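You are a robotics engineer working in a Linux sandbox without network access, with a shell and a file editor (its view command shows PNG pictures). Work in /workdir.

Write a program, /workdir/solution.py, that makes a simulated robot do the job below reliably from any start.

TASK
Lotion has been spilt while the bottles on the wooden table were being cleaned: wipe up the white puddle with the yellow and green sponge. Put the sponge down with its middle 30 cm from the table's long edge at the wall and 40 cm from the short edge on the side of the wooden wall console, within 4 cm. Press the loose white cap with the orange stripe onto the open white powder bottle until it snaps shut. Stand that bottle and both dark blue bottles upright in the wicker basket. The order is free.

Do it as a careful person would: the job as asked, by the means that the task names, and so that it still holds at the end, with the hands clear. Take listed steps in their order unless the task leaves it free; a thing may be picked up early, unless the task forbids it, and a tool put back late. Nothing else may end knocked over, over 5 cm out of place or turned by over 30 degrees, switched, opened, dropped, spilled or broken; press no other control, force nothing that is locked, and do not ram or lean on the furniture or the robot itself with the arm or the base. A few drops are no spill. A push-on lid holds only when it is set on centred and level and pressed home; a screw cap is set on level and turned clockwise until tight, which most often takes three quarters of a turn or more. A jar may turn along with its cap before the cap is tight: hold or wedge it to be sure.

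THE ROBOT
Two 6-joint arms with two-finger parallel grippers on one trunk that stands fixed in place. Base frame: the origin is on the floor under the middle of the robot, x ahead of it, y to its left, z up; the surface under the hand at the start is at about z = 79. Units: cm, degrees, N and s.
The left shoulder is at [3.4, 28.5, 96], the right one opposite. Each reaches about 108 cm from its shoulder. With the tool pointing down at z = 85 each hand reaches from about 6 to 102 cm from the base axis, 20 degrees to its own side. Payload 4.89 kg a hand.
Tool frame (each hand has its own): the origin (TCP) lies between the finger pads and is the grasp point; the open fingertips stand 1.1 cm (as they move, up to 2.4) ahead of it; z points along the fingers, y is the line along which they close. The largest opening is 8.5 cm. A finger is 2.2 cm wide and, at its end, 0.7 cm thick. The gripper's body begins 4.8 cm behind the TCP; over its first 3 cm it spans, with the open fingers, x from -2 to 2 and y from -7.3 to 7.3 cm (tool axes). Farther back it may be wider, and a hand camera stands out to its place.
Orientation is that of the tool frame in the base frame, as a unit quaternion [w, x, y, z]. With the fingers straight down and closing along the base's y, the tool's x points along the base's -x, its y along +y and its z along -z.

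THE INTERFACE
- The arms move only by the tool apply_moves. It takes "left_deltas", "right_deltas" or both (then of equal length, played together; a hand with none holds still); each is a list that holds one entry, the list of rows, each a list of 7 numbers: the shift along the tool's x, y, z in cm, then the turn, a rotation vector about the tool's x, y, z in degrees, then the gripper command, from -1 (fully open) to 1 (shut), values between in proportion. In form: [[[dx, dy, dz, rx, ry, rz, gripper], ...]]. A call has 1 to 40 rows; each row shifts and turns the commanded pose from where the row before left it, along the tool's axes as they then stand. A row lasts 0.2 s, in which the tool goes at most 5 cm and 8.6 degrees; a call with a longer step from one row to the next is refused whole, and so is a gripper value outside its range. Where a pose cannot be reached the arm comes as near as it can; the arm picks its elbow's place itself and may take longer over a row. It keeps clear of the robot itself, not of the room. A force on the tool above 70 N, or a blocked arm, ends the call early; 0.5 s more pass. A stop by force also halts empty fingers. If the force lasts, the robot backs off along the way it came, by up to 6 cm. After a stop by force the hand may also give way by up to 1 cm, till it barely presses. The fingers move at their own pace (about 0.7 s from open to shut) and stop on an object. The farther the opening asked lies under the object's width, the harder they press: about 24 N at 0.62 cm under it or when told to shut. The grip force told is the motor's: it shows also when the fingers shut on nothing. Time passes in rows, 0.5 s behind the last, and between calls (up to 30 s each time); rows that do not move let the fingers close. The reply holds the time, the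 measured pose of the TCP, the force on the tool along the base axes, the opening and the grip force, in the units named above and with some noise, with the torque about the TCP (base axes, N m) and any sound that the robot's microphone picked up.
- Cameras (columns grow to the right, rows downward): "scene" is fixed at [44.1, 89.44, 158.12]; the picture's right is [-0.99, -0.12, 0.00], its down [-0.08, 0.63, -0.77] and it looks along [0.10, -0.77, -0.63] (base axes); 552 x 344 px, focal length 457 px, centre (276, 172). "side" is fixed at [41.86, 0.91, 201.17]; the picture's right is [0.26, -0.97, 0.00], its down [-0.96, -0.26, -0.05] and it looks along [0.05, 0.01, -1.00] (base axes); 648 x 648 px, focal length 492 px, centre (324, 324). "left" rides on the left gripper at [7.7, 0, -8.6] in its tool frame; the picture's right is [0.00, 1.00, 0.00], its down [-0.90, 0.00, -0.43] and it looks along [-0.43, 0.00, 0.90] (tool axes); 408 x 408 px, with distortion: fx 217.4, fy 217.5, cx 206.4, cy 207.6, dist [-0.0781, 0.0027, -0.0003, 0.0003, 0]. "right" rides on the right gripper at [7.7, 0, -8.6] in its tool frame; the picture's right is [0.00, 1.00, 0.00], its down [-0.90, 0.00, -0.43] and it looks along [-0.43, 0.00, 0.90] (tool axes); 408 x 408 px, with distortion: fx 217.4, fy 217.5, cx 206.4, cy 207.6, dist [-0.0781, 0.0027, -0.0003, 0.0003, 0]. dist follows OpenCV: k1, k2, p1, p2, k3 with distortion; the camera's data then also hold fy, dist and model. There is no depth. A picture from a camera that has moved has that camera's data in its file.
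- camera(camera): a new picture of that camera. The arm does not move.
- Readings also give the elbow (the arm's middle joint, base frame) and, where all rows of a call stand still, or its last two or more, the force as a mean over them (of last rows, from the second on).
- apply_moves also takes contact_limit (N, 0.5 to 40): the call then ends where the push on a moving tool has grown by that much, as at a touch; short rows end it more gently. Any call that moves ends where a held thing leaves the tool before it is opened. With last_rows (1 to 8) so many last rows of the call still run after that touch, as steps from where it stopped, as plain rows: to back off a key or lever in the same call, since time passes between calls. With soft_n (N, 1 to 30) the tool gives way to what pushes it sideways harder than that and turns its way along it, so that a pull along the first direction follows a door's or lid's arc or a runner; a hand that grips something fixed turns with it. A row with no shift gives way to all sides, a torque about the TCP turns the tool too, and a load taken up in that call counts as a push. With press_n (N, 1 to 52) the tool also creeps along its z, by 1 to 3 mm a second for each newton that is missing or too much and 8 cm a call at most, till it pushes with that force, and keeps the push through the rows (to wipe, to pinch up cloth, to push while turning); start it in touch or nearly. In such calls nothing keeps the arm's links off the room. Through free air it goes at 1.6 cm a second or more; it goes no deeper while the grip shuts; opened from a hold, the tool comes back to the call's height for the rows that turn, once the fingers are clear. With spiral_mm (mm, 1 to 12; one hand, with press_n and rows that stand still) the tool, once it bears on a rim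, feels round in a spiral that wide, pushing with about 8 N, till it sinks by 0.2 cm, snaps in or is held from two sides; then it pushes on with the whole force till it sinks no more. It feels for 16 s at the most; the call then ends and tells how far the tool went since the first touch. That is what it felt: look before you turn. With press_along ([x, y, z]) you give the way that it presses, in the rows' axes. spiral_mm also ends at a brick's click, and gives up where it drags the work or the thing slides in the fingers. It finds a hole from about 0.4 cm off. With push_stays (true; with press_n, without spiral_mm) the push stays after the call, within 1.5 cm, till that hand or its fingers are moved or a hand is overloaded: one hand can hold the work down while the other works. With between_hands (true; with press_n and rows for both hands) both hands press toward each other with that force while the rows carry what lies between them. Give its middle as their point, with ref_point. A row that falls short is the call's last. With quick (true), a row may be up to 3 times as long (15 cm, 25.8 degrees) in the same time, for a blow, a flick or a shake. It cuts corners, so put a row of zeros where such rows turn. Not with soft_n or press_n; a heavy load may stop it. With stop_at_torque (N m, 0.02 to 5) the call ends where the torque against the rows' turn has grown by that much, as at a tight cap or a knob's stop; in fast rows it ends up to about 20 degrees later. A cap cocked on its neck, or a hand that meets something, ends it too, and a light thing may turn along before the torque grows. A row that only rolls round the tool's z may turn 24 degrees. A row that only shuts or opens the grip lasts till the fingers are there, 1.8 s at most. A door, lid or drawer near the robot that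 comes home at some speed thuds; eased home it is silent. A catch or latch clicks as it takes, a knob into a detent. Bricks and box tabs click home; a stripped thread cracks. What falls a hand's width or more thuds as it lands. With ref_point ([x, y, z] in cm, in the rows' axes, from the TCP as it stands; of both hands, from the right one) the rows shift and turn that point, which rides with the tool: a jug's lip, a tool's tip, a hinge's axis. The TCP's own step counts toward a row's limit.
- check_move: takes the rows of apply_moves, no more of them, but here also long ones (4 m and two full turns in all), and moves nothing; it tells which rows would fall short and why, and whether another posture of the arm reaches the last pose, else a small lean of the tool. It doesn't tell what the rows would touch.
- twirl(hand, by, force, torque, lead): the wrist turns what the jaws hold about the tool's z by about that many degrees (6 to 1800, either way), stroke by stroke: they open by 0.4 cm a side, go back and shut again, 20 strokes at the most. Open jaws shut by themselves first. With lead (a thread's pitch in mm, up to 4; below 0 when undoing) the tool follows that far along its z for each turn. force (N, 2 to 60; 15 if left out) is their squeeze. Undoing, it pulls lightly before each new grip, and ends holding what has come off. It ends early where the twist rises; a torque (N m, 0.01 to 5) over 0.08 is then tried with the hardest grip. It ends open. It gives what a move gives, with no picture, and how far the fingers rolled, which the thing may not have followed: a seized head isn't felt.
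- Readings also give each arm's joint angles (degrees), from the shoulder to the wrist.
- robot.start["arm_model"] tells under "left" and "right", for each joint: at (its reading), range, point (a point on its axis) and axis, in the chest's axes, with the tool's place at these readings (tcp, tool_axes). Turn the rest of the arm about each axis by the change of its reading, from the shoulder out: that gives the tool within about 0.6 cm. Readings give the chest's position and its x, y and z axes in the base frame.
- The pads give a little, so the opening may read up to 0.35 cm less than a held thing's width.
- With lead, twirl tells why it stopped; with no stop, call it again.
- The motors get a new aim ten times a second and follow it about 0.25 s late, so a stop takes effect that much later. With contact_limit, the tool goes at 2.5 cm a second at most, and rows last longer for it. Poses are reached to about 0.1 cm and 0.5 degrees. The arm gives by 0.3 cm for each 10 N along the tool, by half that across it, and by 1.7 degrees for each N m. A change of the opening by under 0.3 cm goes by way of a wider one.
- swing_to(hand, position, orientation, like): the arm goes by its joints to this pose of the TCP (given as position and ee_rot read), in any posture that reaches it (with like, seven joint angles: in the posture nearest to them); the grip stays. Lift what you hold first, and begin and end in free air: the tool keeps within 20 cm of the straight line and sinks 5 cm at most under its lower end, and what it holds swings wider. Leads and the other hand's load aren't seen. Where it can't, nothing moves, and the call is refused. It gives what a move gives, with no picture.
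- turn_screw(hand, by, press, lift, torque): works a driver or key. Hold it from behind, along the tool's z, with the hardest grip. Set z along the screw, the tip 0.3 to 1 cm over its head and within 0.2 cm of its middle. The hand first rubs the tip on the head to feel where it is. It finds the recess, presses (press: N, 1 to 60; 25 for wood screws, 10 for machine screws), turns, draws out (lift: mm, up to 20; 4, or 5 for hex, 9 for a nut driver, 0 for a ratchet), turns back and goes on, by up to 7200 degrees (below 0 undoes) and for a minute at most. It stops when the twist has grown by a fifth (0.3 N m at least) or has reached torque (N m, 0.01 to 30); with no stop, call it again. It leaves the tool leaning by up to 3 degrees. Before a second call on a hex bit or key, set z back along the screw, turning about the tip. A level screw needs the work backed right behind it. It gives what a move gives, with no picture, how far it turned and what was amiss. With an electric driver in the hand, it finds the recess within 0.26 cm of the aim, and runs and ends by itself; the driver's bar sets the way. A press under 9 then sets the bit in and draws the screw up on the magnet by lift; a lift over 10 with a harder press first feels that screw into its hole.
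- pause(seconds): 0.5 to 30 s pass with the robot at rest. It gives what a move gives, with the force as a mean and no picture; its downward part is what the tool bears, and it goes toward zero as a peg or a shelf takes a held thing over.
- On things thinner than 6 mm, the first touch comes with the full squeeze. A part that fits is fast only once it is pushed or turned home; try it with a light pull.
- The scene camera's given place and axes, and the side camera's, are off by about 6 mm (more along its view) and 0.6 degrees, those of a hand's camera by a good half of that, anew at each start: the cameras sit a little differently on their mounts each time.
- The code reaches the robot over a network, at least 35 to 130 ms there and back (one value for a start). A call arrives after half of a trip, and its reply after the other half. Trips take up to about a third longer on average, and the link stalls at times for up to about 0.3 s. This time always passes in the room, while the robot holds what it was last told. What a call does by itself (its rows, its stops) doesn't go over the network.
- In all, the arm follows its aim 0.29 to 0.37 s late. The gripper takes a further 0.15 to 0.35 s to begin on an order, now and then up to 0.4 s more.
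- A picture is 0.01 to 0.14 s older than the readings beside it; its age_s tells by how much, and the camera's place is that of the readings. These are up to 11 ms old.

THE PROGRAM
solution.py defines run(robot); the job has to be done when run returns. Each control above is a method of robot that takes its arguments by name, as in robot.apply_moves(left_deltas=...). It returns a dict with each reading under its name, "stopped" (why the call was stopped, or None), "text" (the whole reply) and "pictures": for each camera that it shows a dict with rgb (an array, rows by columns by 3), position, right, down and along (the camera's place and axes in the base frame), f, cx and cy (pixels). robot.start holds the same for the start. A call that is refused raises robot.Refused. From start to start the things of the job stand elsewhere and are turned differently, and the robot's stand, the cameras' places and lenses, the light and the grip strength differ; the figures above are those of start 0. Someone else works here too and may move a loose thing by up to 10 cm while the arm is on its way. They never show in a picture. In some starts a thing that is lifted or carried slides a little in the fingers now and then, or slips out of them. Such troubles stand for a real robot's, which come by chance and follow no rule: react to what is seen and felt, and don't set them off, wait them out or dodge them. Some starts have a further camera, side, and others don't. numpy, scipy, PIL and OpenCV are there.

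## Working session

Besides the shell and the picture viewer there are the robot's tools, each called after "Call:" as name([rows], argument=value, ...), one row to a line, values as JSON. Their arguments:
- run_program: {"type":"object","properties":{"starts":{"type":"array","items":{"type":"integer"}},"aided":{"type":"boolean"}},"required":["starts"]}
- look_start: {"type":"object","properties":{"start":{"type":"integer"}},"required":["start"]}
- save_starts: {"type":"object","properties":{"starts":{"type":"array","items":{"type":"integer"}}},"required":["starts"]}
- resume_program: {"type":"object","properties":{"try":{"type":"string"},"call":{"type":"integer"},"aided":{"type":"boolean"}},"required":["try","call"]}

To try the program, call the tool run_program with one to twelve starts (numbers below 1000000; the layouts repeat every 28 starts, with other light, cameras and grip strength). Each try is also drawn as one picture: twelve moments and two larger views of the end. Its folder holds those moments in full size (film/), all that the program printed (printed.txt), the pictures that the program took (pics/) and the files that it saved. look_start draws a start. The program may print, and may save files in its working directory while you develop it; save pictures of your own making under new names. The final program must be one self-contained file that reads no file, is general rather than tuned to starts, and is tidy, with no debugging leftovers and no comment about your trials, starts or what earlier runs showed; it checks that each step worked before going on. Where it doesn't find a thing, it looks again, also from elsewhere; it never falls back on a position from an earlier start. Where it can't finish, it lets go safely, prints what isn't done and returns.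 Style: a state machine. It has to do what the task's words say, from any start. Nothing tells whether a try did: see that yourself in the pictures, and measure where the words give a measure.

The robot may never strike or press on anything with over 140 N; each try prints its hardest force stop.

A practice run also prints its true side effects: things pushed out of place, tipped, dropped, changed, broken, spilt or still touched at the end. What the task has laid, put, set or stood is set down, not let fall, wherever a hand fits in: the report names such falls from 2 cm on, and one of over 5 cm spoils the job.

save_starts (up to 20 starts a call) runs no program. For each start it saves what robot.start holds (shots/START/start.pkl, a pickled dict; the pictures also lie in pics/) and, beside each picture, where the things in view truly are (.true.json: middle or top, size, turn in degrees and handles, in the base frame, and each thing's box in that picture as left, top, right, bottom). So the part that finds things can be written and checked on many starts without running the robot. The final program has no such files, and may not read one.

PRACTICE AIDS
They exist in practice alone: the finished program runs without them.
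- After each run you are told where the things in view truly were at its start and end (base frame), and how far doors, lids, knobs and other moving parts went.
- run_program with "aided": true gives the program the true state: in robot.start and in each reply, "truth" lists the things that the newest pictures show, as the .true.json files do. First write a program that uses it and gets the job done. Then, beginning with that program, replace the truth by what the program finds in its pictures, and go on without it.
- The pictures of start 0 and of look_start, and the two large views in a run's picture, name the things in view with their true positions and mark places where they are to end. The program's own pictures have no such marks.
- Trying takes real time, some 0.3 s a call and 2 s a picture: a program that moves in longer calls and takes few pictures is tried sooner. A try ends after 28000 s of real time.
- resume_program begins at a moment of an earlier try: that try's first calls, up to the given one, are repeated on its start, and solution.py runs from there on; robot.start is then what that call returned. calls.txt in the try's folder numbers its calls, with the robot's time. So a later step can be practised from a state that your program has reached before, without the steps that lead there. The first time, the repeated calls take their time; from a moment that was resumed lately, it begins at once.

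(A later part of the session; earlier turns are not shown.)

```bash
cd /workdir/dev; wc -l src/*.py; cat src/10_head.py src/20_shapes.py src/30_arm.py
```

```text
  112 src/10_head.py
  115 src/20_shapes.py
   91 src/30_arm.py
  124 src/40_view.py
   73 src/45_world.py
  285 src/50_fit.py
  308 src/60_plan.py
  106 src/70_body.py
  133 src/75_eyes.py
  287 src/80_job.py
 1634 total
"""Wipe up the lotion, cap the powder bottle and stand three bottles in the basket.

The program keeps a model of the table (World), made by fitting known shapes to camera pictures
(Eyes), plans collision-free moves in that model (Planner), plays them (Body) and works through
the job as a state machine (Job). Units are cm, degrees and N; places are in the base frame.
"""
import functools
import itertools
import re
from collections import Counter, namedtuple

import cv2
import numpy as np
from scipy import ndimage
from scipy.cluster.hierarchy import fcluster, linkage
from scipy.spatial.transform import Rotation

HANDS = ("left", "right")
SIDE = {"left": 1.0, "right": -1.0}
UP = np.array([0.0, 0.0, 1.0])

TABLE_Z = 79.0
TABLE_SIZE = (80.0, 150.0)
TALLEST = 28
BASKET_FLOOR = 0.8
SPILL_STEP = 0.2
SPONGE_FROM_WALL, SPONGE_FROM_END = 30.0, 40.0


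class Trouble(Exception):
    """A step did not go as planned; the state machine looks again and decides anew."""


class Dropped(Trouble):
    """The thing in the hand has left the fingers."""

    def __init__(self, name):
        super().__init__("the %s left the fingers" % name)
        self.name = name


# ------------------------------------------------------------------ geometry

def wrap(angle, period=360.0):
    return (angle + period / 2) % period - period / 2


def heading(vector):
    return np.degrees(np.arctan2(vector[..., 1], vector[..., 0]))


def flat(angle):
    """The level unit vector with this heading."""
    return np.array([np.cos(np.radians(angle)), np.sin(np.radians(angle)), 0.0])


def turn(axis, angle):
    """Rotation matrix about x (0), y (1) or z (2); a stack of them for an array of angles."""
    c, s = np.cos(np.radians(angle)), np.sin(np.radians(angle))
    i, j = (axis + 1) % 3, (axis + 2) % 3
    out = np.zeros(np.shape(c) + (3, 3))
    out[..., axis, axis] = 1
    out[..., i, i], out[..., i, j], out[..., j, i], out[..., j, j] = c, -s, s, c
    return out


def frame(rotation, position):
    out = np.zeros(np.shape(rotation)[:-2] + (4, 4))
    out[..., :3, :3], out[..., :3, 3], out[..., 3, 3] = rotation, position, 1
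    return out


def inverse(pose):
    return frame(pose[:3, :3].T, -pose[:3, :3].T @ pose[:3, 3])


def apply(pose, points):
    """Points of a frame in the base frame; a stack of frames gives a stack of point sets."""
    return points @ np.swapaxes(pose[..., :3, :3], -1, -2) + pose[..., None, :3, 3]


def shifted(pose, shift):
    return frame(pose[:3, :3], pose[:3, 3] + shift)


def rotation_of(vector):
    return cv2.Rodrigues(np.radians(np.asarray(vector, float)))[0]


def gulf(a, b):
    """How far two poses are apart, in cm and degrees."""
    step = inverse(a) @ b
    return np.array([np.linalg.norm(step[:3, 3]), np.degrees(Rotation.from_matrix(step[:3, :3]).magnitude())])


def angle_between(a, b):
    return np.degrees(np.arccos(np.clip(a @ b, -1, 1)))


def tool_pose(position, azimuth, tilt=0.0, roll=0.0):
    """Tool frame with the fingers down, leaning by tilt toward azimuth, the camera behind them."""
    lean = turn(2, azimuth) @ turn(0, roll) @ turn(1, -np.asarray(tilt))
    return frame(lean * [-1, 1, -1], position)


def tool_angles(pose):
    """Azimuth, tilt and roll that tool_pose needs for this orientation."""
    lean = pose[:3, :3] * [-1, 1, -1]
    return np.degrees([np.arctan2(-lean[0, 1], lean[1, 1]), np.arctan2(lean[2, 0], lean[2, 2]),
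                       np.arcsin(np.clip(lean[2, 1], -1, 1))])


# ------------------------------------------------------------------ the things

def ring(z, a, b, power, count=32):
    """A rounded oblong with half-axes a and b at height z."""
    t = (np.arange(count) + 0.5) * 2 * np.pi / count
    c, s = np.cos(t), np.sin(t)
    r = (np.abs(c) ** power + np.abs(s) ** power) ** (-1 / power)
    return np.stack([a * r * c, b * r * s, np.full(count, z)], 1)


class Shape:
    """A solid made of convex parts, each a stack of sections (z, a, b, power), its foot at z = 0."""

    def __init__(self, name, colour, *parts, slack=0.07):
        self.name, self.colour, self.slack = name, colour, slack
        self.parts = [np.vstack([ring(*section) for section in part]) for part in parts]
        self.corners = np.vstack(self.parts)
        self.profile = np.array([section for part in parts for section in part], float)
        self.height = self.profile[-1, 0]
        self.half = np.append(self.profile[:, 1:3].max(0), self.height / 2)
        levels = np.linspace(0, self.height, int(self.height / 1.5) + 2)
        self.skin = np.vstack([ring(z, *self.section(z), count=16) for z in levels])

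    def section(self, z):
        return [np.interp(z, self.profile[:, 0], self.profile[:, k]) for k in (1, 2, 3)]

    def distance(self, points):
        """Roughly the signed distance of points (in the shape's frame) from its surface."""
        x, y, z = np.moveaxis(np.abs(points - [0, 0, self.height / 2]), -1, 0)
        a, b, power = self.section(points[..., 2])
        corner = b * np.minimum(1, (2 / power) ** 0.8)
        u, v = x - a + corner, y - b + corner
        side = np.hypot(np.maximum(u, 0), np.maximum(v, 0)) + np.minimum(np.maximum(u, v), 0) - corner
        end = z - self.height / 2
        return np.hypot(np.maximum(side, 0), np.maximum(end, 0)) + np.minimum(np.maximum(side, end), 0)


SHOULDER = 13.0
CAP_SECTIONS = [(0, 3.5, 2.04, 2.8), (2.9, 3.5, 2.04, 2.8), (3.5, 3.35, 1.92, 2.8), (3.9, 2.9, 1.6, 2.8),
                (4.1, 2.0, 1.0, 2.8)]
POWDER_PARTS = ([(0, 3.3, 1.8, 2.8), (0.5, 3.6, 2.05, 2.8), (3, 3.65, 2.1, 2.8), (10, 3.3, 1.95, 2.8)],
                [(10, 3.3, 1.95, 2.8), (12.7, 3.5, 2.04, 2.8), (SHOULDER, 3.4, 1.95, 2.8)])

CAP = Shape("cap", "white", CAP_SECTIONS)
POWDER = Shape("powder bottle", "white", *POWDER_PARTS, [(SHOULDER + 0.01, 1.3, 1.3, 2), (14.7, 1.3, 1.3, 2)])
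CAPPED = Shape("capped powder bottle", "white", *POWDER_PARTS,
               [(SHOULDER + 0.01 + z, *rest) for z, *rest in CAP_SECTIONS])
BLUE = Shape("blue bottle", "blue",
             [(0, 3.4, 1.85, 2.7), (0.5, 3.75, 2.15, 2.7), (2, 3.85, 2.2, 2.7), (12, 3.85, 2.2, 2.7),
              (13.5, 3.55, 2.18, 2.5), (16, 2.4, 2.05, 2.1)],
             [(16, 2.4, 2.05, 2.1), (17.2, 2.0, 2.0, 2)],
             [(17.2, 2.0, 2.0, 2), (19.4, 2.0, 2.0, 2), (19.6, 1.8, 1.8, 2)])
GREEN = Shape("green bottle", "pale", [(0, 3.3, 1.7, 3), (0.6, 3.65, 1.95, 3), (18.2, 3.65, 1.95, 3),
                                       (18.8, 3.3, 1.7, 3)], slack=0.15)
SPONGE = Shape("sponge", "sponge", [(0, 4.7, 3.2, 9), (3.2, 4.7, 3.2, 9)], slack=0.15)
BASKET = Shape("basket", "wicker", [(0, 15.0, 9.0, 9), (10.3, 17.0, 11.0, 9), (11.0, 16.6, 10.6, 9)],
               slack=0.3)
BASKET_WALL = 1.4

# How a thing can rest: the turn that takes it from upright to that way of lying.
RESTS = {"upright": np.eye(3), "flat": turn(0, 90), "edge": turn(1, 90), "inverted": turn(0, 180)}


def resting(shape, x, y, yaw, rest="upright", ground=TABLE_Z):
    """Pose of a shape that rests on the ground with its middle over (x, y)."""
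    rotation = turn(2, yaw) @ RESTS[rest]
    middle = rotation[:, 2] * shape.half[2]
    return frame(rotation, [x - middle[0], y - middle[1], ground - (shape.corners @ rotation[2]).min()])


class Thing:
    """A shape at a pose."""

    def __init__(self, shape, pose):
        self.shape, self.pose = shape, pose

    @property
    def middle(self):
        return self.pose[:3, 3] + self.pose[:3, 2] * self.shape.half[2]

    @property
    def yaw(self):
        return heading(self.pose[:3, 0])

    @property
    def lean(self):
        return angle_between(self.pose[:3, 2], UP)

    @property
    def upright(self):
        return self.lean < 12

    def parts(self):
        return [apply(self.pose, part) for part in self.shape.parts]

    def local(self, points):
        return (points - self.pose[:3, 3]) @ self.pose[:3, :3]

    def distance(self, points):
        local = self.local(points)
        outer = self.shape.distance(local)
        if self.shape is not BASKET:
            return outer
        at_wall = np.minimum(local, [np.inf, np.inf, BASKET.height - 1])
        a, b, _ = BASKET.section(at_wall[..., 2])
        inner = np.minimum(np.minimum(a - np.abs(local[..., 0]), b - np.abs(local[..., 1])),
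                           (a + b - 2.2 - np.abs(local[..., 0]) - np.abs(local[..., 1])) / np.sqrt(2))
        above = np.maximum(local[..., 2] - BASKET.height, 0)
        return np.maximum(outer, np.hypot(np.maximum(inner - BASKET_WALL, 0), above) - 1e-3)

    def holds(self, point):
        """Whether the point lies within this thing's outline as seen from above."""
        return bool((np.abs(self.local(point)[:2]) < self.shape.half[:2] - 1.5).all())


# ------------------------------------------------------------------ the arms

UPPER_ARM, FOREARM, WRIST_OFFSET, WRIST_LINK, TOOL_LENGTH = 42.5, 39.2, 13.4, 10.0, 24.21
JOINT_LOW = np.array([-160, -85, 12, -58, 14, -168])
JOINT_HIGH = np.array([160, 105, 158, 265, 166, 168])
OPEN = 8.5
CAMERA_IN_TOOL = np.array([7.7, 0.0, -8.6])


def other_hand(hand):
    return HANDS[hand == "left"]


def arm_base(hand):
    return np.array([6.0, 42.0 * SIDE[hand], 96.0])


def solve_arm(hand, poses):
    """Elbow-up inverse kinematics for a stack of tool poses.

    Gives the joint angles, whether they are within reach and range, and the links as
    (start, end, radius). The right arm is the mirror image of the left one.
    """
    mirror = np.array([1, SIDE[hand], 1])
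    x, z = poses[:, :3, 0] * mirror, poses[:, :3, 2] * mirror
    wrist = (poses[:, :3, 3] - arm_base(hand)) * mirror - TOOL_LENGTH * z
    radius = np.hypot(wrist[:, 0], wrist[:, 1])
    swing = np.arctan2(wrist[:, 1], wrist[:, 0]) + np.arcsin(np.minimum(WRIST_OFFSET / radius, 1))
    out = np.stack([np.cos(swing), np.sin(swing), 0 * swing], 1)
    across = np.cross(UP, out)
    link = np.cross(z, across)
    link /= np.linalg.norm(link, axis=1, keepdims=True) + 1e-9
    end = wrist - WRIST_LINK * link
    reach = (end * out).sum(1)
    bend = np.arccos(np.clip((reach ** 2 + end[:, 2] ** 2 - UPPER_ARM ** 2 - FOREARM ** 2)
                             / (2 * UPPER_ARM * FOREARM), -1, 1))
    lift = np.arctan2(reach, end[:, 2]) - np.arctan2(FOREARM * np.sin(bend), UPPER_ARM + FOREARM * np.cos(bend))
    pitch = np.arctan2(-link[:, 2], (link * out).sum(1))
    joints = np.degrees(np.stack([-swing, lift, bend, lift + bend - pitch,
                                  np.arccos(np.clip(-(across * z).sum(1), -1, 1)),
                                  np.arctan2((np.cross(link, x) * z).sum(1), -(link * x).sum(1))], 1))
    good = ((joints > JOINT_LOW) & (joints < JOINT_HIGH)).all(1) & (radius > 19)
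    elbow = UPPER_ARM * (out * np.sin(lift)[:, None] + UP * np.cos(lift)[:, None])
    links = [(-13.8 * across, elbow - 13.8 * across, 5.8), (elbow - 15 * across, elbow, 6.2),
             (elbow - 0.7 * across, end + 12.7 * across, 4.6), (end + 15 * across, end, 4.8),
             (end - 2.5 * link, wrist, 4.6), (wrist - 2.5 * z, wrist + 11 * z, 4.4)]
    return joints, good, [(a * mirror + arm_base(hand), b * mirror + arm_base(hand), r) for a, b, r in links]


def link_balls(links):
    """Centres (pose, ball, 3) and radii of balls that fill the links."""
    counts = (10, 3, 10, 4, 4, 4)
    centres = [a[:, None] + (b - a)[:, None] * np.linspace(0, 1, n)[:, None] for (a, b, _), n in zip(links, counts)]
    return np.concatenate(centres, 1), np.repeat([r for _, _, r in links], counts)


def finger_reach(gap):
    """How far the fingertips stand ahead of the TCP at this opening."""
    return np.interp(gap, [0, 2, 4, 6.4, OPEN], [2.4, 2.35, 2.15, 1.7, 1.1])


def gripper_blocks(gap):
    """The gripper as blocks in the tool frame, each given by two cross-sections (x0, x1, y0, y1, z)."""
    g, tip = gap / 2, finger_reach(gap)
    knuckle = 5.9 + 0.16 * gap
    finger = [((-1.1, 1.1, g, g + 0.8, tip), (-1.1, 1.1, g, g + 1.25, tip - 3.8)),
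              ((-1.4, 1.4, g + 0.2, g + 2.3, tip - 3.8), (-1.9, 1.9, g - 0.2, g + 3.0, tip - 5.0)),
              ((-1.9, 1.9, g - 0.2, g + 3.0, tip - 5.0), (-1.9, 1.9, 1.0, knuckle, -8.3))]
    other = [tuple((x0, x1, -y1, -y0, z) for x0, x1, y0, y1, z in block) for block in finger]
    body = [((-1.8, 1.8, -1.8, 1.8, -5.8), (-2, 2, -4.2, 4.2, -7.5)),
            ((-2, 2, -4.2, 4.2, -7.5), (-3.6, 3.6, -3.8, 3.8, -9.6)),
            ((-3.6, 3.6, -3.8, 3.8, -9.6), (-3.6, 3.6, -3.6, 3.6, -14.2)),
            ((-5.8, -3.2, -2.2, 2.2, -7.6), (-5.8, -3.2, -2.2, 2.2, -12.5)),
            ((5.9, 9.2, -1.7, 1.7, -7.7), (4.0, 10.2, -1.7, 1.7, -12.3))]
    return finger + other + body


def block_points(block, counts=(2, 2, 2)):
    """A grid of points on the faces of a block."""
    u, v, w = (g.ravel() for g in np.meshgrid(*(np.linspace(0, 1, n) for n in counts)))
    x0, x1, y0, y1, z = (np.outer(block[0], 1 - w) + np.outer(block[1], w))
    points = np.stack([x0 + (x1 - x0) * u, y0 + (y1 - y0) * v, z], 1)
    return points[(u % 1 == 0) | (v % 1 == 0) | (w % 1 == 0)]


@functools.lru_cache(maxsize=None)
def gripper_points(gap):
    counts = [(3, 2, 4), (3, 3, 2), (3, 3, 3)] * 2 + [(3, 4, 3), (4, 4, 2), (4, 4, 3), (2, 3, 3), (3, 3, 3)]
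    return np.vstack([block_points(block, n) for block, n in zip(gripper_blocks(gap), counts)])
```

```bash
cd /workdir/dev; cat src/40_view.py src/45_world.py src/50_fit.py
```

```text
# ------------------------------------------------------------------ pictures

UNSEEN, WOOD, WHITE, NAVY, LEAF, YELLOW, PALE, WICKER, OTHER = range(9)
COLOURS = {"white": [WHITE], "blue": [NAVY], "pale": [WHITE, PALE], "sponge": [LEAF, YELLOW], "wicker": [WICKER]}


def grown(mask, pixels):
    """A mask made wider (or narrower, below 0) by that many pixels."""
    if pixels:
        disc = cv2.getStructuringElement(cv2.MORPH_ELLIPSE, (2 * abs(pixels) + 1,) * 2)
        mask = (cv2.dilate if pixels > 0 else cv2.erode)(mask.astype(np.uint8), disc)
    return mask > 0


def sort_colours(rgb):
    """The colour class of each pixel, and its brightness as against the wood in the same picture."""
    red, green, blue = np.moveaxis(cv2.GaussianBlur(rgb.astype(np.float32), (0, 0), 0.8) + 4, -1, 0)
    warm, yellow = np.log(red / green), np.log(green / blue)
    wood = (yellow > 0.64) & (warm > 0.24) & (warm < 0.7)
    light = green / (np.median(green[wood]) if wood.sum() > 500 else 85)
    grain = cv2.blur(np.abs(np.log(green / cv2.blur(green, (7, 7)))), (7, 7))
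    wood |= (yellow > 0.4) & (warm > 0.29) & (warm < 0.6) & (grain < 0.03) & (light > 0.5)
    wicker = (warm > 0.08) & (warm < 0.4) & (yellow > 0.16) & (yellow < 0.64) & (light < 1.7)
    navy = (yellow < -0.28) & (warm > -0.4) & (warm < 0.3) & (light > 0.12)
    classes = [(WOOD, wood),
               (NAVY, grown(grown(navy, 2), -2)),
               (WHITE, (np.abs(warm) < 0.19) & (np.abs(yellow - 0.04) < 0.2) & (light > 0.8)),
               (LEAF, (warm < -0.25) & (yellow > 0.05)),
               (YELLOW, (warm < 0.24) & (yellow > 0.55)),
               (PALE, (warm < 0.02) & (yellow > 0.2) & (light > 0.8)),
               (WICKER, cv2.blur(wicker.astype(np.float32), (5, 5)) > 0.5)]
    return np.select([mask for _, mask in classes], [label for label, _ in classes], OTHER).astype(np.uint8), light


class View:
    """One picture as a pinhole camera sees it, with the robot itself masked out."""

    def __init__(self, name, picture, mount, tools, gaps, carried=()):
        self.name, self.mount, self.by_hand = name, mount, name in HANDS
        self.given = frame(np.array([picture[k] for k in ("right", "down", "along")], float).T, picture["position"])
        self.pose = self.given @ frame(rotation_of(mount[3:]), mount[:3])
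        self.focal = float(picture["f"])
        self.centre = np.array([picture["cx"], picture["cy"]], float) - 0.5
        rgb = np.ascontiguousarray(picture["rgb"][..., :3])
        inside = np.ones(rgb.shape[:2], np.uint8)
        if picture.get("dist") is not None:
            border = 20
            lens = np.array([[self.focal, 0, self.centre[0]], [0, picture.get("fy", self.focal), self.centre[1]],
                             [0, 0, 1]])
            self.centre += border
            ideal = np.array([[self.focal, 0, self.centre[0]], [0, self.focal, self.centre[1]], [0, 0, 1]])
            size = (rgb.shape[1] + 2 * border, rgb.shape[0] + 2 * border)
            maps = cv2.initUndistortRectifyMap(lens, np.array(picture["dist"], float), None, ideal, size, cv2.CV_32F)
            rgb = cv2.remap(rgb, *maps, cv2.INTER_CUBIC, borderMode=cv2.BORDER_REPLICATE)
            inside = cv2.remap(inside, *maps, cv2.INTER_NEAREST)
        self.rgb, self.size = rgb, rgb.shape[:2]
        self.colours, self.light = sort_colours(rgb)
        self.colours[(inside == 0) | self.robot_mask(tools, gaps)] = UNSEEN
        self.carried = self.silhouette([part for thing in carried for part in thing.parts()], 5)
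        self.masks = {}

    def remount(self):
        self.pose = self.given @ frame(rotation_of(self.mount[3:]), self.mount[:3])

    def project(self, points):
        """Pixel places and depths of points."""
        local = (points - self.pose[:3, 3]) @ self.pose[:3, :3]
        depth = np.maximum(local[..., 2], 0.5)
        return local[..., :2] * (self.focal / depth)[..., None] + self.centre, local[..., 2]

    def lookup(self, image, points):
        """What an image of this view holds where the points appear; 0 outside of it."""
        pixels, depth = self.project(points)
        return self.at(image, pixels) * (depth > 1)

    def at(self, image, pixels):
        column, row = np.moveaxis(np.rint(np.clip(pixels, -1, 5000)).astype(np.intp), -1, 0)
        inside = (column >= 0) & (column < self.size[1]) & (row >= 0) & (row < self.size[0])
        return image[row * inside, column * inside] * inside

    def silhouette(self, parts, grow=0):
        """Mask of the convex hulls of these sets of points."""
        mask = np.zeros(self.size, np.uint8)
        for part in parts:
            pixels, depth = self.project(part)
            if depth.max() > 1:
                hull = cv2.convexHull(np.rint(np.clip(pixels[depth > 1], -4000, 4000) * 16).astype(np.int32))
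                cv2.fillConvexPoly(mask, hull, 1, shift=4)
        return grown(mask, grow)

    def robot_mask(self, tools, gaps):
        mask = np.zeros(self.size, bool)
        for hand, tool in tools.items():
            blocks = [apply(tool, block_points(block)) for block in gripper_blocks(gaps[hand])]
            if hand == self.name:
                dark = (self.colours == OTHER) | (self.light < 0.45) & (self.colours != NAVY)
                near = self.silhouette(blocks[:8], 14)
                near[-90:] = True
                mask |= self.silhouette(blocks[:8], 1) | grown(near & grown(grown(dark, -1), 1), 2)
                continue
            arm = self.silhouette(blocks, 6).astype(np.uint8)
            centres, radii = link_balls(solve_arm(hand, tool[None])[2])
            arm |= (np.linalg.norm(centres[0] - self.pose[:3, 3], axis=1) < 2.2 * radii).any()
            for pixel, depth, radius in zip(*self.project(centres[0]), radii + 1.8):
                if depth > 1.5 * radius and np.abs(pixel).max() < 3000:
                    slant = np.sqrt(1 + ((pixel - self.centre) ** 2).sum() / self.focal ** 2)
                    cv2.circle(arm, tuple(map(int, pixel)), int(self.focal * radius * slant / depth), 1, -1)
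            mask |= (arm > 0) & ((self.colours != WOOD) | (self.light < 0.5))
        return mask

    def match(self, colour, table, held=False):
        """1 where the picture has this colour, -1 where it has another and 0 where it cannot tell.

        Beyond the table, white things cannot be told from the wall.
        """
        if (colour, held) not in self.masks:
            own = np.isin(self.colours, COLOURS[colour])
            known = (self.colours != UNSEEN) & (held | ~self.carried)
            if WHITE in COLOURS[colour]:
                known &= self.silhouette([table.outline(-1.0)]) | ~(own | (self.colours == OTHER))
            self.masks[colour, held] = (np.where(own, 1, -1) * known).astype(np.int8)
        return self.masks[colour, held]


# ------------------------------------------------------------------ the model of the table

class Table:
    """The table top: its middle, with x toward the wall and y away from the console."""

    def __init__(self, pose):
        self.pose, self.half = pose, np.array(TABLE_SIZE) / 2

    def local(self, points):
        return (points - self.pose[:3, 3]) @ self.pose[:3, :3]

    def outline(self, margin=0.0):
        """Points round the edge of the top."""
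        t = np.linspace(-1, 1, 12)
        edge = np.vstack([np.stack([t, 0 * t + side], 1)[:, ::order] for side in (-1, 1) for order in (-1, 1)])
        return apply(self.pose, np.append(edge * (self.half + margin), 0 * edge[:, :1], 1))

    def inset(self, points):
        """How far the points lie inside the edge."""
        return (self.half - np.abs(self.local(points)[..., :2])).min(-1)

    def distance(self, points):
        """Distance of points from the table and from the wall behind it."""
        local = self.local(points)
        return np.minimum(np.maximum(local[..., 2], -self.inset(points)), self.half[0] + 0.8 - local[..., 0])

    @property
    def sponge_goal(self):
        return apply(self.pose, np.array([[self.half[0] - SPONGE_FROM_WALL, SPONGE_FROM_END - self.half[1], 0]]))[0]


def level_grid(low, high, step, heights=(TABLE_Z,)):
    """Points (height, x, y, 3) of a level grid."""
    z, x, y = np.meshgrid(heights, np.arange(low[0], high[0], step), np.arange(low[1], high[1], step), indexing="ij")
    return np.stack([x, y, z], -1).astype(np.float32)


class World:
    """What the robot knows: the table, the things it has a shape for, and the room taken by all else."""

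    def __init__(self):
        self.fixed_cameras = {}
        self.table = None
        self.things = {}
        self.spill = np.zeros((0, 3))
        self.clutter = None
        self.clutter_origin = None

    def others(self, *names):
        return [thing for name, thing in self.things.items() if name not in names]

    def in_basket(self, thing):
        return thing.shape is not BASKET and "basket" in self.things and self.things["basket"].holds(thing.middle)

    def ground(self, point):
        basket = self.things.get("basket")
        return TABLE_Z + (BASKET_FLOOR if basket is not None and basket.holds(point) else 0.0)

    def clutter_distance(self, points):
        cells = np.rint(points - self.clutter_origin).astype(np.intp)
        inside = np.clip(cells, 0, np.array(self.clutter.shape) - 1)
        return self.clutter[inside[..., 0], inside[..., 1], inside[..., 2]] + np.abs(cells - inside).max(-1)

    def distance(self, points, skip=(), enough=8.0):
        """Distance of points from everything but the table and the named things, cut off at enough."""
        out = np.minimum(self.clutter_distance(points), enough)
        for thing in self.others(*skip):
            near = ((points - thing.middle) ** 2).sum(-1) < (np.linalg.norm(thing.shape.half) + enough) ** 2
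            if near.any():
                out[near] = np.minimum(out[near], thing.distance(points[near]))
        return out


# ------------------------------------------------------------------ finding things in pictures

Edges = namedtuple("Edges", "points normals offsets found sigma")
Rating = namedtuple("Rating", "share count")
ON_GROUND = np.array([3.0, 3.0, 0, 0, 0, 25.0])
IN_HAND = np.array([1.0, 0.2, 1.0, 1.0, 7.0, 8.0])
HAND_MOUNT_ERROR = np.array([0.33, 0.33, 0.45, 0.35, 0.35, 0.35])
FIXED_MOUNT_ERROR = np.array([0.6, 0.6, 1.2, 0.6, 0.6, 0.6])


def outline(view, thing):
    """Points on the thing's outline in this view: their places, pixels and outward normals."""
    parts, samples = thing.parts(), []
    for part in parts:
        pixels, depth = view.project(part)
        if depth.min() < 2:
            continue
        hull = cv2.convexHull(pixels.astype(np.float32), returnPoints=False)[:, 0]
        hull = np.append(hull, hull[0])
        sides = np.diff(pixels[hull], axis=0)
        lengths = np.linalg.norm(sides, axis=1) + 1e-9
        ends = np.cumsum(lengths)
        along = np.arange(1.0, ends[-1], np.clip(ends[-1] / 70, 3.0, 10.0))
        side = np.searchsorted(ends, along)
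        share = (1 - (ends[side] - along) / lengths[side])[:, None]
        near, far = (1 - share) / depth[hull[side], None], share / depth[hull[side + 1], None]
        samples.append(np.hstack([(near * part[hull[side]] + far * part[hull[side + 1]]) / (near + far),
                                  pixels[hull[side]] + share * sides[side],
                                  sides[side, ::-1] * [1, -1] / lengths[side, None]]))
    samples = np.vstack(samples + [np.zeros((0, 7))])
    keep = view.at(view.colours, samples[:, 3:5]) != UNSEEN
    if len(parts) > 1 and keep.any():
        keep &= ~view.at(view.silhouette(parts), samples[:, 3:5] + 2.0 * samples[:, 5:])
    return samples[keep, :3], samples[keep, 3:5], samples[keep, 5:]


def hidden(view, points, others):
    """Which points lie behind one of these things."""
    rays = view.pose[:3, 3] - points
    rays /= np.linalg.norm(rays, axis=1, keepdims=True)
    out = np.zeros(len(points), bool)
    for thing in others:
        to_middle = thing.middle - points
        ahead = np.maximum((to_middle * rays).sum(1), 0)
        close = np.linalg.norm(to_middle - ahead[:, None] * rays, axis=1) < np.linalg.norm(thing.shape.half) + 1
        if close.any():
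            steps = points[close, None] + rays[close, None] * np.arange(1.5, 36, 1.2)[:, None]
            out[close] |= thing.distance(steps).min(1) < 0.6
    return out


def edges(view, thing, world, others, reach, held=False):
    """How far out (in pixels) the edge of the thing's colour lies from each point of its outline."""
    points, pixels, normals = outline(view, thing)
    match = view.match(thing.shape.colour, world.table, held)
    keep = (view.at(match, pixels + 2.5 * normals) != 0) & (view.at(match, pixels - 2.5 * normals) != 0)
    keep[keep] = ~hidden(view, points[keep], others)
    if not keep.any():
        return None
    points, pixels, normals = points[keep], pixels[keep], normals[keep]
    scale = view.focal / view.project(points)[1]
    span = int(np.clip(reach * np.median(scale), 3, 26))
    t = np.arange(-span - 2.5, span + 3)
    profile = view.at(match, pixels[:, None] + normals[:, None] * t[:, None])
    window = np.lib.stride_tricks.sliding_window_view(profile, 6, axis=1)
    step = window @ np.array([1, 1, 1, -1, -1, -1]) * (window != 0).all(2)
    best = np.argmax(step - np.abs(np.arange(-span, span + 1)) * (1.5 / span), 1)
    found, offsets = step[np.arange(len(best)), best] >= 4, (best - span).astype(float)

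    t = np.arange(-3, 3.1, 0.5)
    across = (pixels[:, None] + normals[:, None] * (offsets[:, None] + t)[..., None]).astype(np.float32)
    slope = np.linalg.norm(np.diff(cv2.remap(view.rgb, across, None, cv2.INTER_LINEAR).astype(float), axis=1), axis=2)
    weight = np.maximum(slope - 0.4 * slope.max(1, keepdims=True), 1e-6)
    offsets += weight @ (t[1:] - 0.25) / weight.sum(1)
    return Edges(points, normals, offsets, found, np.hypot(0.6, thing.shape.slack * scale))


def slopes(view, thing, seen):
    """How the outline moves with a twist of the thing about its middle and with one of the camera."""
    rotation = view.pose[:3, :3]
    local = (seen.points - view.pose[:3, 3]) @ rotation
    push = np.append(seen.normals, -(seen.normals * local[:, :2]).sum(1, keepdims=True) / local[:, 2:], 1)
    push *= view.focal / local[:, 2:]
    turned = push @ rotation.T
    return (np.hstack([turned, np.radians(np.cross(seen.points - thing.middle, turned))]),
            -np.hstack([push, np.radians(np.cross(local, push))]))


def weights(seen, looseness):
    """Robust weights; neighbours on an outline err alike, so a view counts as a few points only."""
    sigma = seen.sigma * looseness
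    return seen.found / (sigma ** 2 * (1 + (seen.offsets / (2 * sigma)) ** 2) ** 2) * min(1.0, 20 / len(sigma))


def twisted(thing, twist):
    rotation = rotation_of(twist[3:])
    middle = thing.middle
    return Thing(thing.shape, frame(rotation, middle + twist[:3] - rotation @ middle) @ thing.pose)


def fit(thing, views, world, others, spread=ON_GROUND, axes=np.eye(3), held=False):
    """Move the thing, within the spread given along and about the axes, till it fits the pictures."""
    basis = np.kron(np.eye(2), axes) * spread
    total = np.zeros(6)
    for reach, looseness in ((2.2, 4), (1.8, 3), (1.2, 2), (0.8, 1.5), (0.6, 1), (0.6, 1)):
        matrix, vector, useful = np.eye(6), -total, []
        for view in views:
            seen = edges(view, thing, world, others, reach, held)
            if seen is not None:
                rows = slopes(view, thing, seen)[0] @ basis
                weighted = rows.T * weights(seen, looseness * (1 if view.by_hand else 1.5))
                matrix, vector = matrix + weighted @ rows, vector + weighted @ seen.offsets
                useful.append(view)
        step = np.linalg.solve(matrix, vector)
        thing, total, views = twisted(thing, basis @ step), total + step, useful
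    return thing


def rate(thing, views, world, others, held=False):
    """The share of the thing's visible outline that the pictures bear out, and how much is visible."""
    good = count = 0
    for view in views:
        seen = edges(view, thing, world, others, 0.8, held)
        if seen is not None:
            good += (seen.found & (np.abs(seen.offsets) < seen.sigma * (2.5 if view.by_hand else 3.5))).sum()
            count += len(seen.found)
    return Rating(good / (count + 5), count)


def missing(thing, views, world, others, held=False):
    """Whether the pictures show mostly other colours where the thing should be."""
    core = thing.middle + 0.6 * (apply(thing.pose, thing.shape.skin[::3]) - thing.middle)
    votes = np.concatenate([view.lookup(view.match(thing.shape.colour, world.table, held), core)
                            * ~hidden(view, core, others) for view in views])
    return (votes < 0).sum() > (votes > 0).sum() + 0.15 * len(core)


def calibrate(sightings, mounts, world):
    """Fit the cameras' mounts and the things together; sightings are (name, views) of things at rest."""
    cameras = list(mounts)
    size = 6 * len(cameras) + 4 * len(sightings)
    for reach, looseness in ((2.0, 5), (1.6, 3), (1.2, 2), (0.8, 1.5), (0.6, 1), (0.6, 1)):
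        matrix, vector = np.eye(size) * 1e-2, np.zeros(size)
        for k, camera in enumerate(cameras):
            block, error = slice(6 * k, 6 * k + 6), HAND_MOUNT_ERROR if camera in HANDS else FIXED_MOUNT_ERROR
            matrix[block, block], vector[block] = np.diag(error ** -2), -mounts[camera] / error ** 2
        for k, (name, views) in enumerate(sightings):
            thing, first = world.things[name], 6 * len(cameras) + 4 * k
            for view in views:
                seen = edges(view, thing, world, world.others(name), reach * (1 if view.by_hand else 1.8))
                if seen is not None:
                    by_thing, by_camera = slopes(view, thing, seen)
                    rows = np.zeros((len(by_thing), size))
                    rows[:, 6 * cameras.index(view.name) + np.arange(6)] = by_camera
                    rows[:, first:first + 3], rows[:, first + 3] = by_thing[:, [0, 1, 5]], 1
                    weighted = rows.T * weights(seen, looseness)
                    matrix, vector = matrix + weighted @ rows, vector + weighted @ seen.offsets
        step = np.linalg.solve(matrix, vector)
        for k, camera in enumerate(cameras):
            mounts[camera] += step[6 * k:6 * k + 6]
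        for (name, views), (x, y, yaw, _) in zip(sightings, step[6 * len(cameras):].reshape(-1, 4)):
            world.things[name] = twisted(world.things[name], np.array([x, y, 0, 0, 0, yaw]))
            for view in views:
                view.remount()


def search(shape, views, world, others, rests=("upright",), near=None):
    """The best-fitting pose of a shape on the table, with its rating; anywhere, or near a point."""
    corners = world.table.outline()
    low, high = corners.min(0) - 3, corners.max(0) + 3
    if near is not None:
        low, high = np.maximum(low, near[0] - near[1]), np.minimum(high, near[0] + near[1])
    models = [Thing(shape, resting(shape, 0, 0, 0, rest)) for rest in rests]
    top = max(apply(model.pose, shape.corners)[:, 2].max() for model in models)
    grid = level_grid(low, high, 1.0, np.arange(TABLE_Z + 1, top + 2.5, 2.0))
    votes, voters = np.zeros(grid.shape[:3], np.float32), np.ones(grid.shape[:3], np.float32)
    for view in views:
        match = view.match(shape.colour, world.table)
        taken = view.silhouette([part for thing in others if thing.shape is not BASKET for part in thing.parts()], 2)
        vote = view.lookup(np.where(view.colours == WOOD, -1.0, np.where(match > 0, 1, 0.4 * match) * ~taken), grid)
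        votes += vote
        voters += vote != 0
    evidence, guesses = votes / voters, []
    size = int(np.linalg.norm(shape.half)) + 3
    kernel_grid = level_grid((-size, -size), (size + 1, size + 1), 1.0, grid[:, 0, 0, 2])
    for rest in rests:
        for yaw in range(0, 180 if rest in ("upright", "inverted") else 360, 15):
            distance = shape.distance(Thing(shape, resting(shape, 0, 0, yaw, rest)).local(kernel_grid))
            inside, shell = distance < 0, (distance > 1) & (distance < 2.6)
            score = sum(cv2.filter2D(layer, -1, (core / inside.sum()).astype(np.float32))
                        - cv2.filter2D(np.maximum(layer, 0), -1, (rim / shell.sum()).astype(np.float32))
                        for layer, core, rim in zip(evidence, inside, shell))
            for i, j in np.argwhere((score == ndimage.maximum_filter(score, 7)) & (score > 0.08)):
                guesses.append((score[i, j], grid[0, i, j], yaw, rest))
    best, tried = (None, Rating(0.0, 0)), []
    for _, point, yaw, rest in sorted(guesses, key=lambda guess: -guess[0]):
        if len(tried) >= 4 + 2 * len(rests) or best[1].share > 0.85:
            break
        if any(rest == r and np.linalg.norm(point - p) < 4 and abs(wrap(yaw - y, 180)) < 50 for p, y, r in tried):
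            continue
        tried.append((point, yaw, rest))
        ground = TABLE_Z if shape is BASKET else world.ground(point)
        thing = fit(Thing(shape, resting(shape, *point[:2], yaw, rest, ground)), views, world, others)
        if all(other.distance(thing.middle[None])[0] > 0.5 for other in others if other.shape is not BASKET):
            best = max(best, (thing, rate(thing, views, world, others)), key=lambda pair: pair[1].share)
    return best


def find_traces(view, world, middle, radius):
    """On a grid round the middle: where the wood is paler than nearby, what is in view, and the grid itself."""
    grid = level_grid(middle - radius - 4, middle + radius + 4, SPILL_STEP)[0]
    picture = cv2.remap(cv2.GaussianBlur(view.rgb, (0, 0), 0.7), view.project(grid)[0].astype(np.float32), None,
                        cv2.INTER_LINEAR)
    gain = np.log((picture + 4.0) / (cv2.medianBlur(picture, 61) + 4.0))
    covered = view.carried | view.silhouette([part for thing in world.others() for part in thing.parts()], 5)
    clear = view.lookup(grown((view.colours != UNSEEN) & ~covered, -3), grid)
    clear &= (np.linalg.norm(grid - middle, axis=-1) < radius) & (world.table.inset(grid) > 1.5)
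    for rise in np.linspace(0, 0.25, 8):
        clear &= world.clutter_distance(grid + rise * (view.pose[:3, 3] - grid) + 0.6 * UP) > 1
    pale = (gain[..., 2] > 0.3) & (gain[..., 2] - gain[..., 0] > 0.22) & (gain[..., 1] > -0.05) & clear
    return grown(grown(pale, -1), 1), clear, grid.astype(float)


def find_table(views):
    """The table, from the wood that the hand cameras see at its height; None if too little is seen."""
    step = 0.5
    grid = level_grid((0, -110), (140, 130), step)[0]
    labels = np.array([view.lookup(view.colours, grid) for view in views if view.by_hand])
    wood = (labels == WOOD).sum(0)
    regions, count = ndimage.label(grown(grown(2 * wood > np.maximum((labels != UNSEEN).sum(0), 1), -3), 3))
    if not count:
        return None
    top = grid[regions == 1 + np.argmax(np.bincount(regions.ravel())[1:])]
    rotation = turn(2, wrap(cv2.minAreaRect(np.ascontiguousarray(top[:, :2]))[2], 90))
    local = top @ rotation
    far, right = np.percentile(local[:, 0], 99.8) + step / 2, np.percentile(local[:, 1], 0.2) - step / 2
    if abs(far - local[:, 0].min() - TABLE_SIZE[0]) > 4 or local[:, 1].max() - right < 0.75 * TABLE_SIZE[1]:
        return None
    return Table(frame(rotation, rotation @ [far - TABLE_SIZE[0] / 2, right + TABLE_SIZE[1] / 2, TABLE_Z]))


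def map_clutter(views, world):
    """Note the room taken by things without a shape: where the cameras do not see through to the wood."""
    corners = world.table.outline()
    grid = level_grid(corners.min(0) - 6, corners.max(0) + 6, 1.0, TABLE_Z + np.arange(TALLEST + 6))
    through, seen = np.zeros((2,) + grid.shape[:3], np.uint8)
    for view in views:
        labels = view.lookup(view.colours, grid)
        seen += labels != UNSEEN
        through[0] += labels[0] == WOOD
        through[1:] += view.lookup(grown(np.isin(view.colours, (WOOD, LEAF)), -1), grid[1:])
    blocked = (through < 2) & (4 * through <= seen)
    foot = blocked[0] & (seen[0] > 0) & (world.table.inset(grid[0]) > 1.5)
    for thing in world.things.values():
        foot &= thing.shape.distance(thing.local(grid[0] * [1, 1, 0] + thing.middle * UP)) > 2.5
    for drop in world.spill[::4]:
        foot &= np.linalg.norm(grid[0] - drop, axis=-1) > 2
    solid = np.logical_and.accumulate(blocked) & grown(grown(foot, -1), 1)
    solid[TALLEST:] = False
    world.clutter = (ndimage.distance_transform_edt(~solid) - 0.7).transpose(1, 2, 0).astype(np.float32)
    world.clutter_origin = grid[0, 0, 0].astype(float)


def find_puddle(views, world):
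    """Points of the largest patch that lies flat and white on the open wood."""
    corners = world.table.outline()
    grid = level_grid(corners.min(0), corners.max(0), 2 * SPILL_STEP)[0]
    labels = np.array([view.lookup(view.colours, grid) for view in views])
    white = (labels == WHITE).sum(0)
    covered = (white >= 2) & (3 * white > (labels != UNSEEN).sum(0)) & (3 * (labels == WOOD).sum(0) < white)
    covered &= world.table.inset(grid) > 2
    regions, count = ndimage.label(covered)
    bare = 2 * (labels == WOOD).sum(0) > (labels != UNSEEN).sum(0)
    best = np.zeros((0, 3))
    for region in (regions == k for k in range(1, count + 1)):
        points = grid[region].astype(float)
        if len(points) <= len(best) or bare[grown(region, 6) & ~grown(region, 3)].mean() < 0.6:
            continue
        raised = np.concatenate([view.lookup(view.colours, points + 3.5 * UP) for view in views])
        apart = all(thing.distance(points + UP).min() > 0.5 for thing in world.things.values())
        if apart and (raised == WOOD).sum() > 0.15 * (raised != UNSEEN).sum():
            best = points
    return (best[:, None] + SPILL_STEP * np.array([[-1, -1, 0], [-1, 1, 0], [1, -1, 0], [1, 1, 0]]) / 2).reshape(-1, 3)
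```

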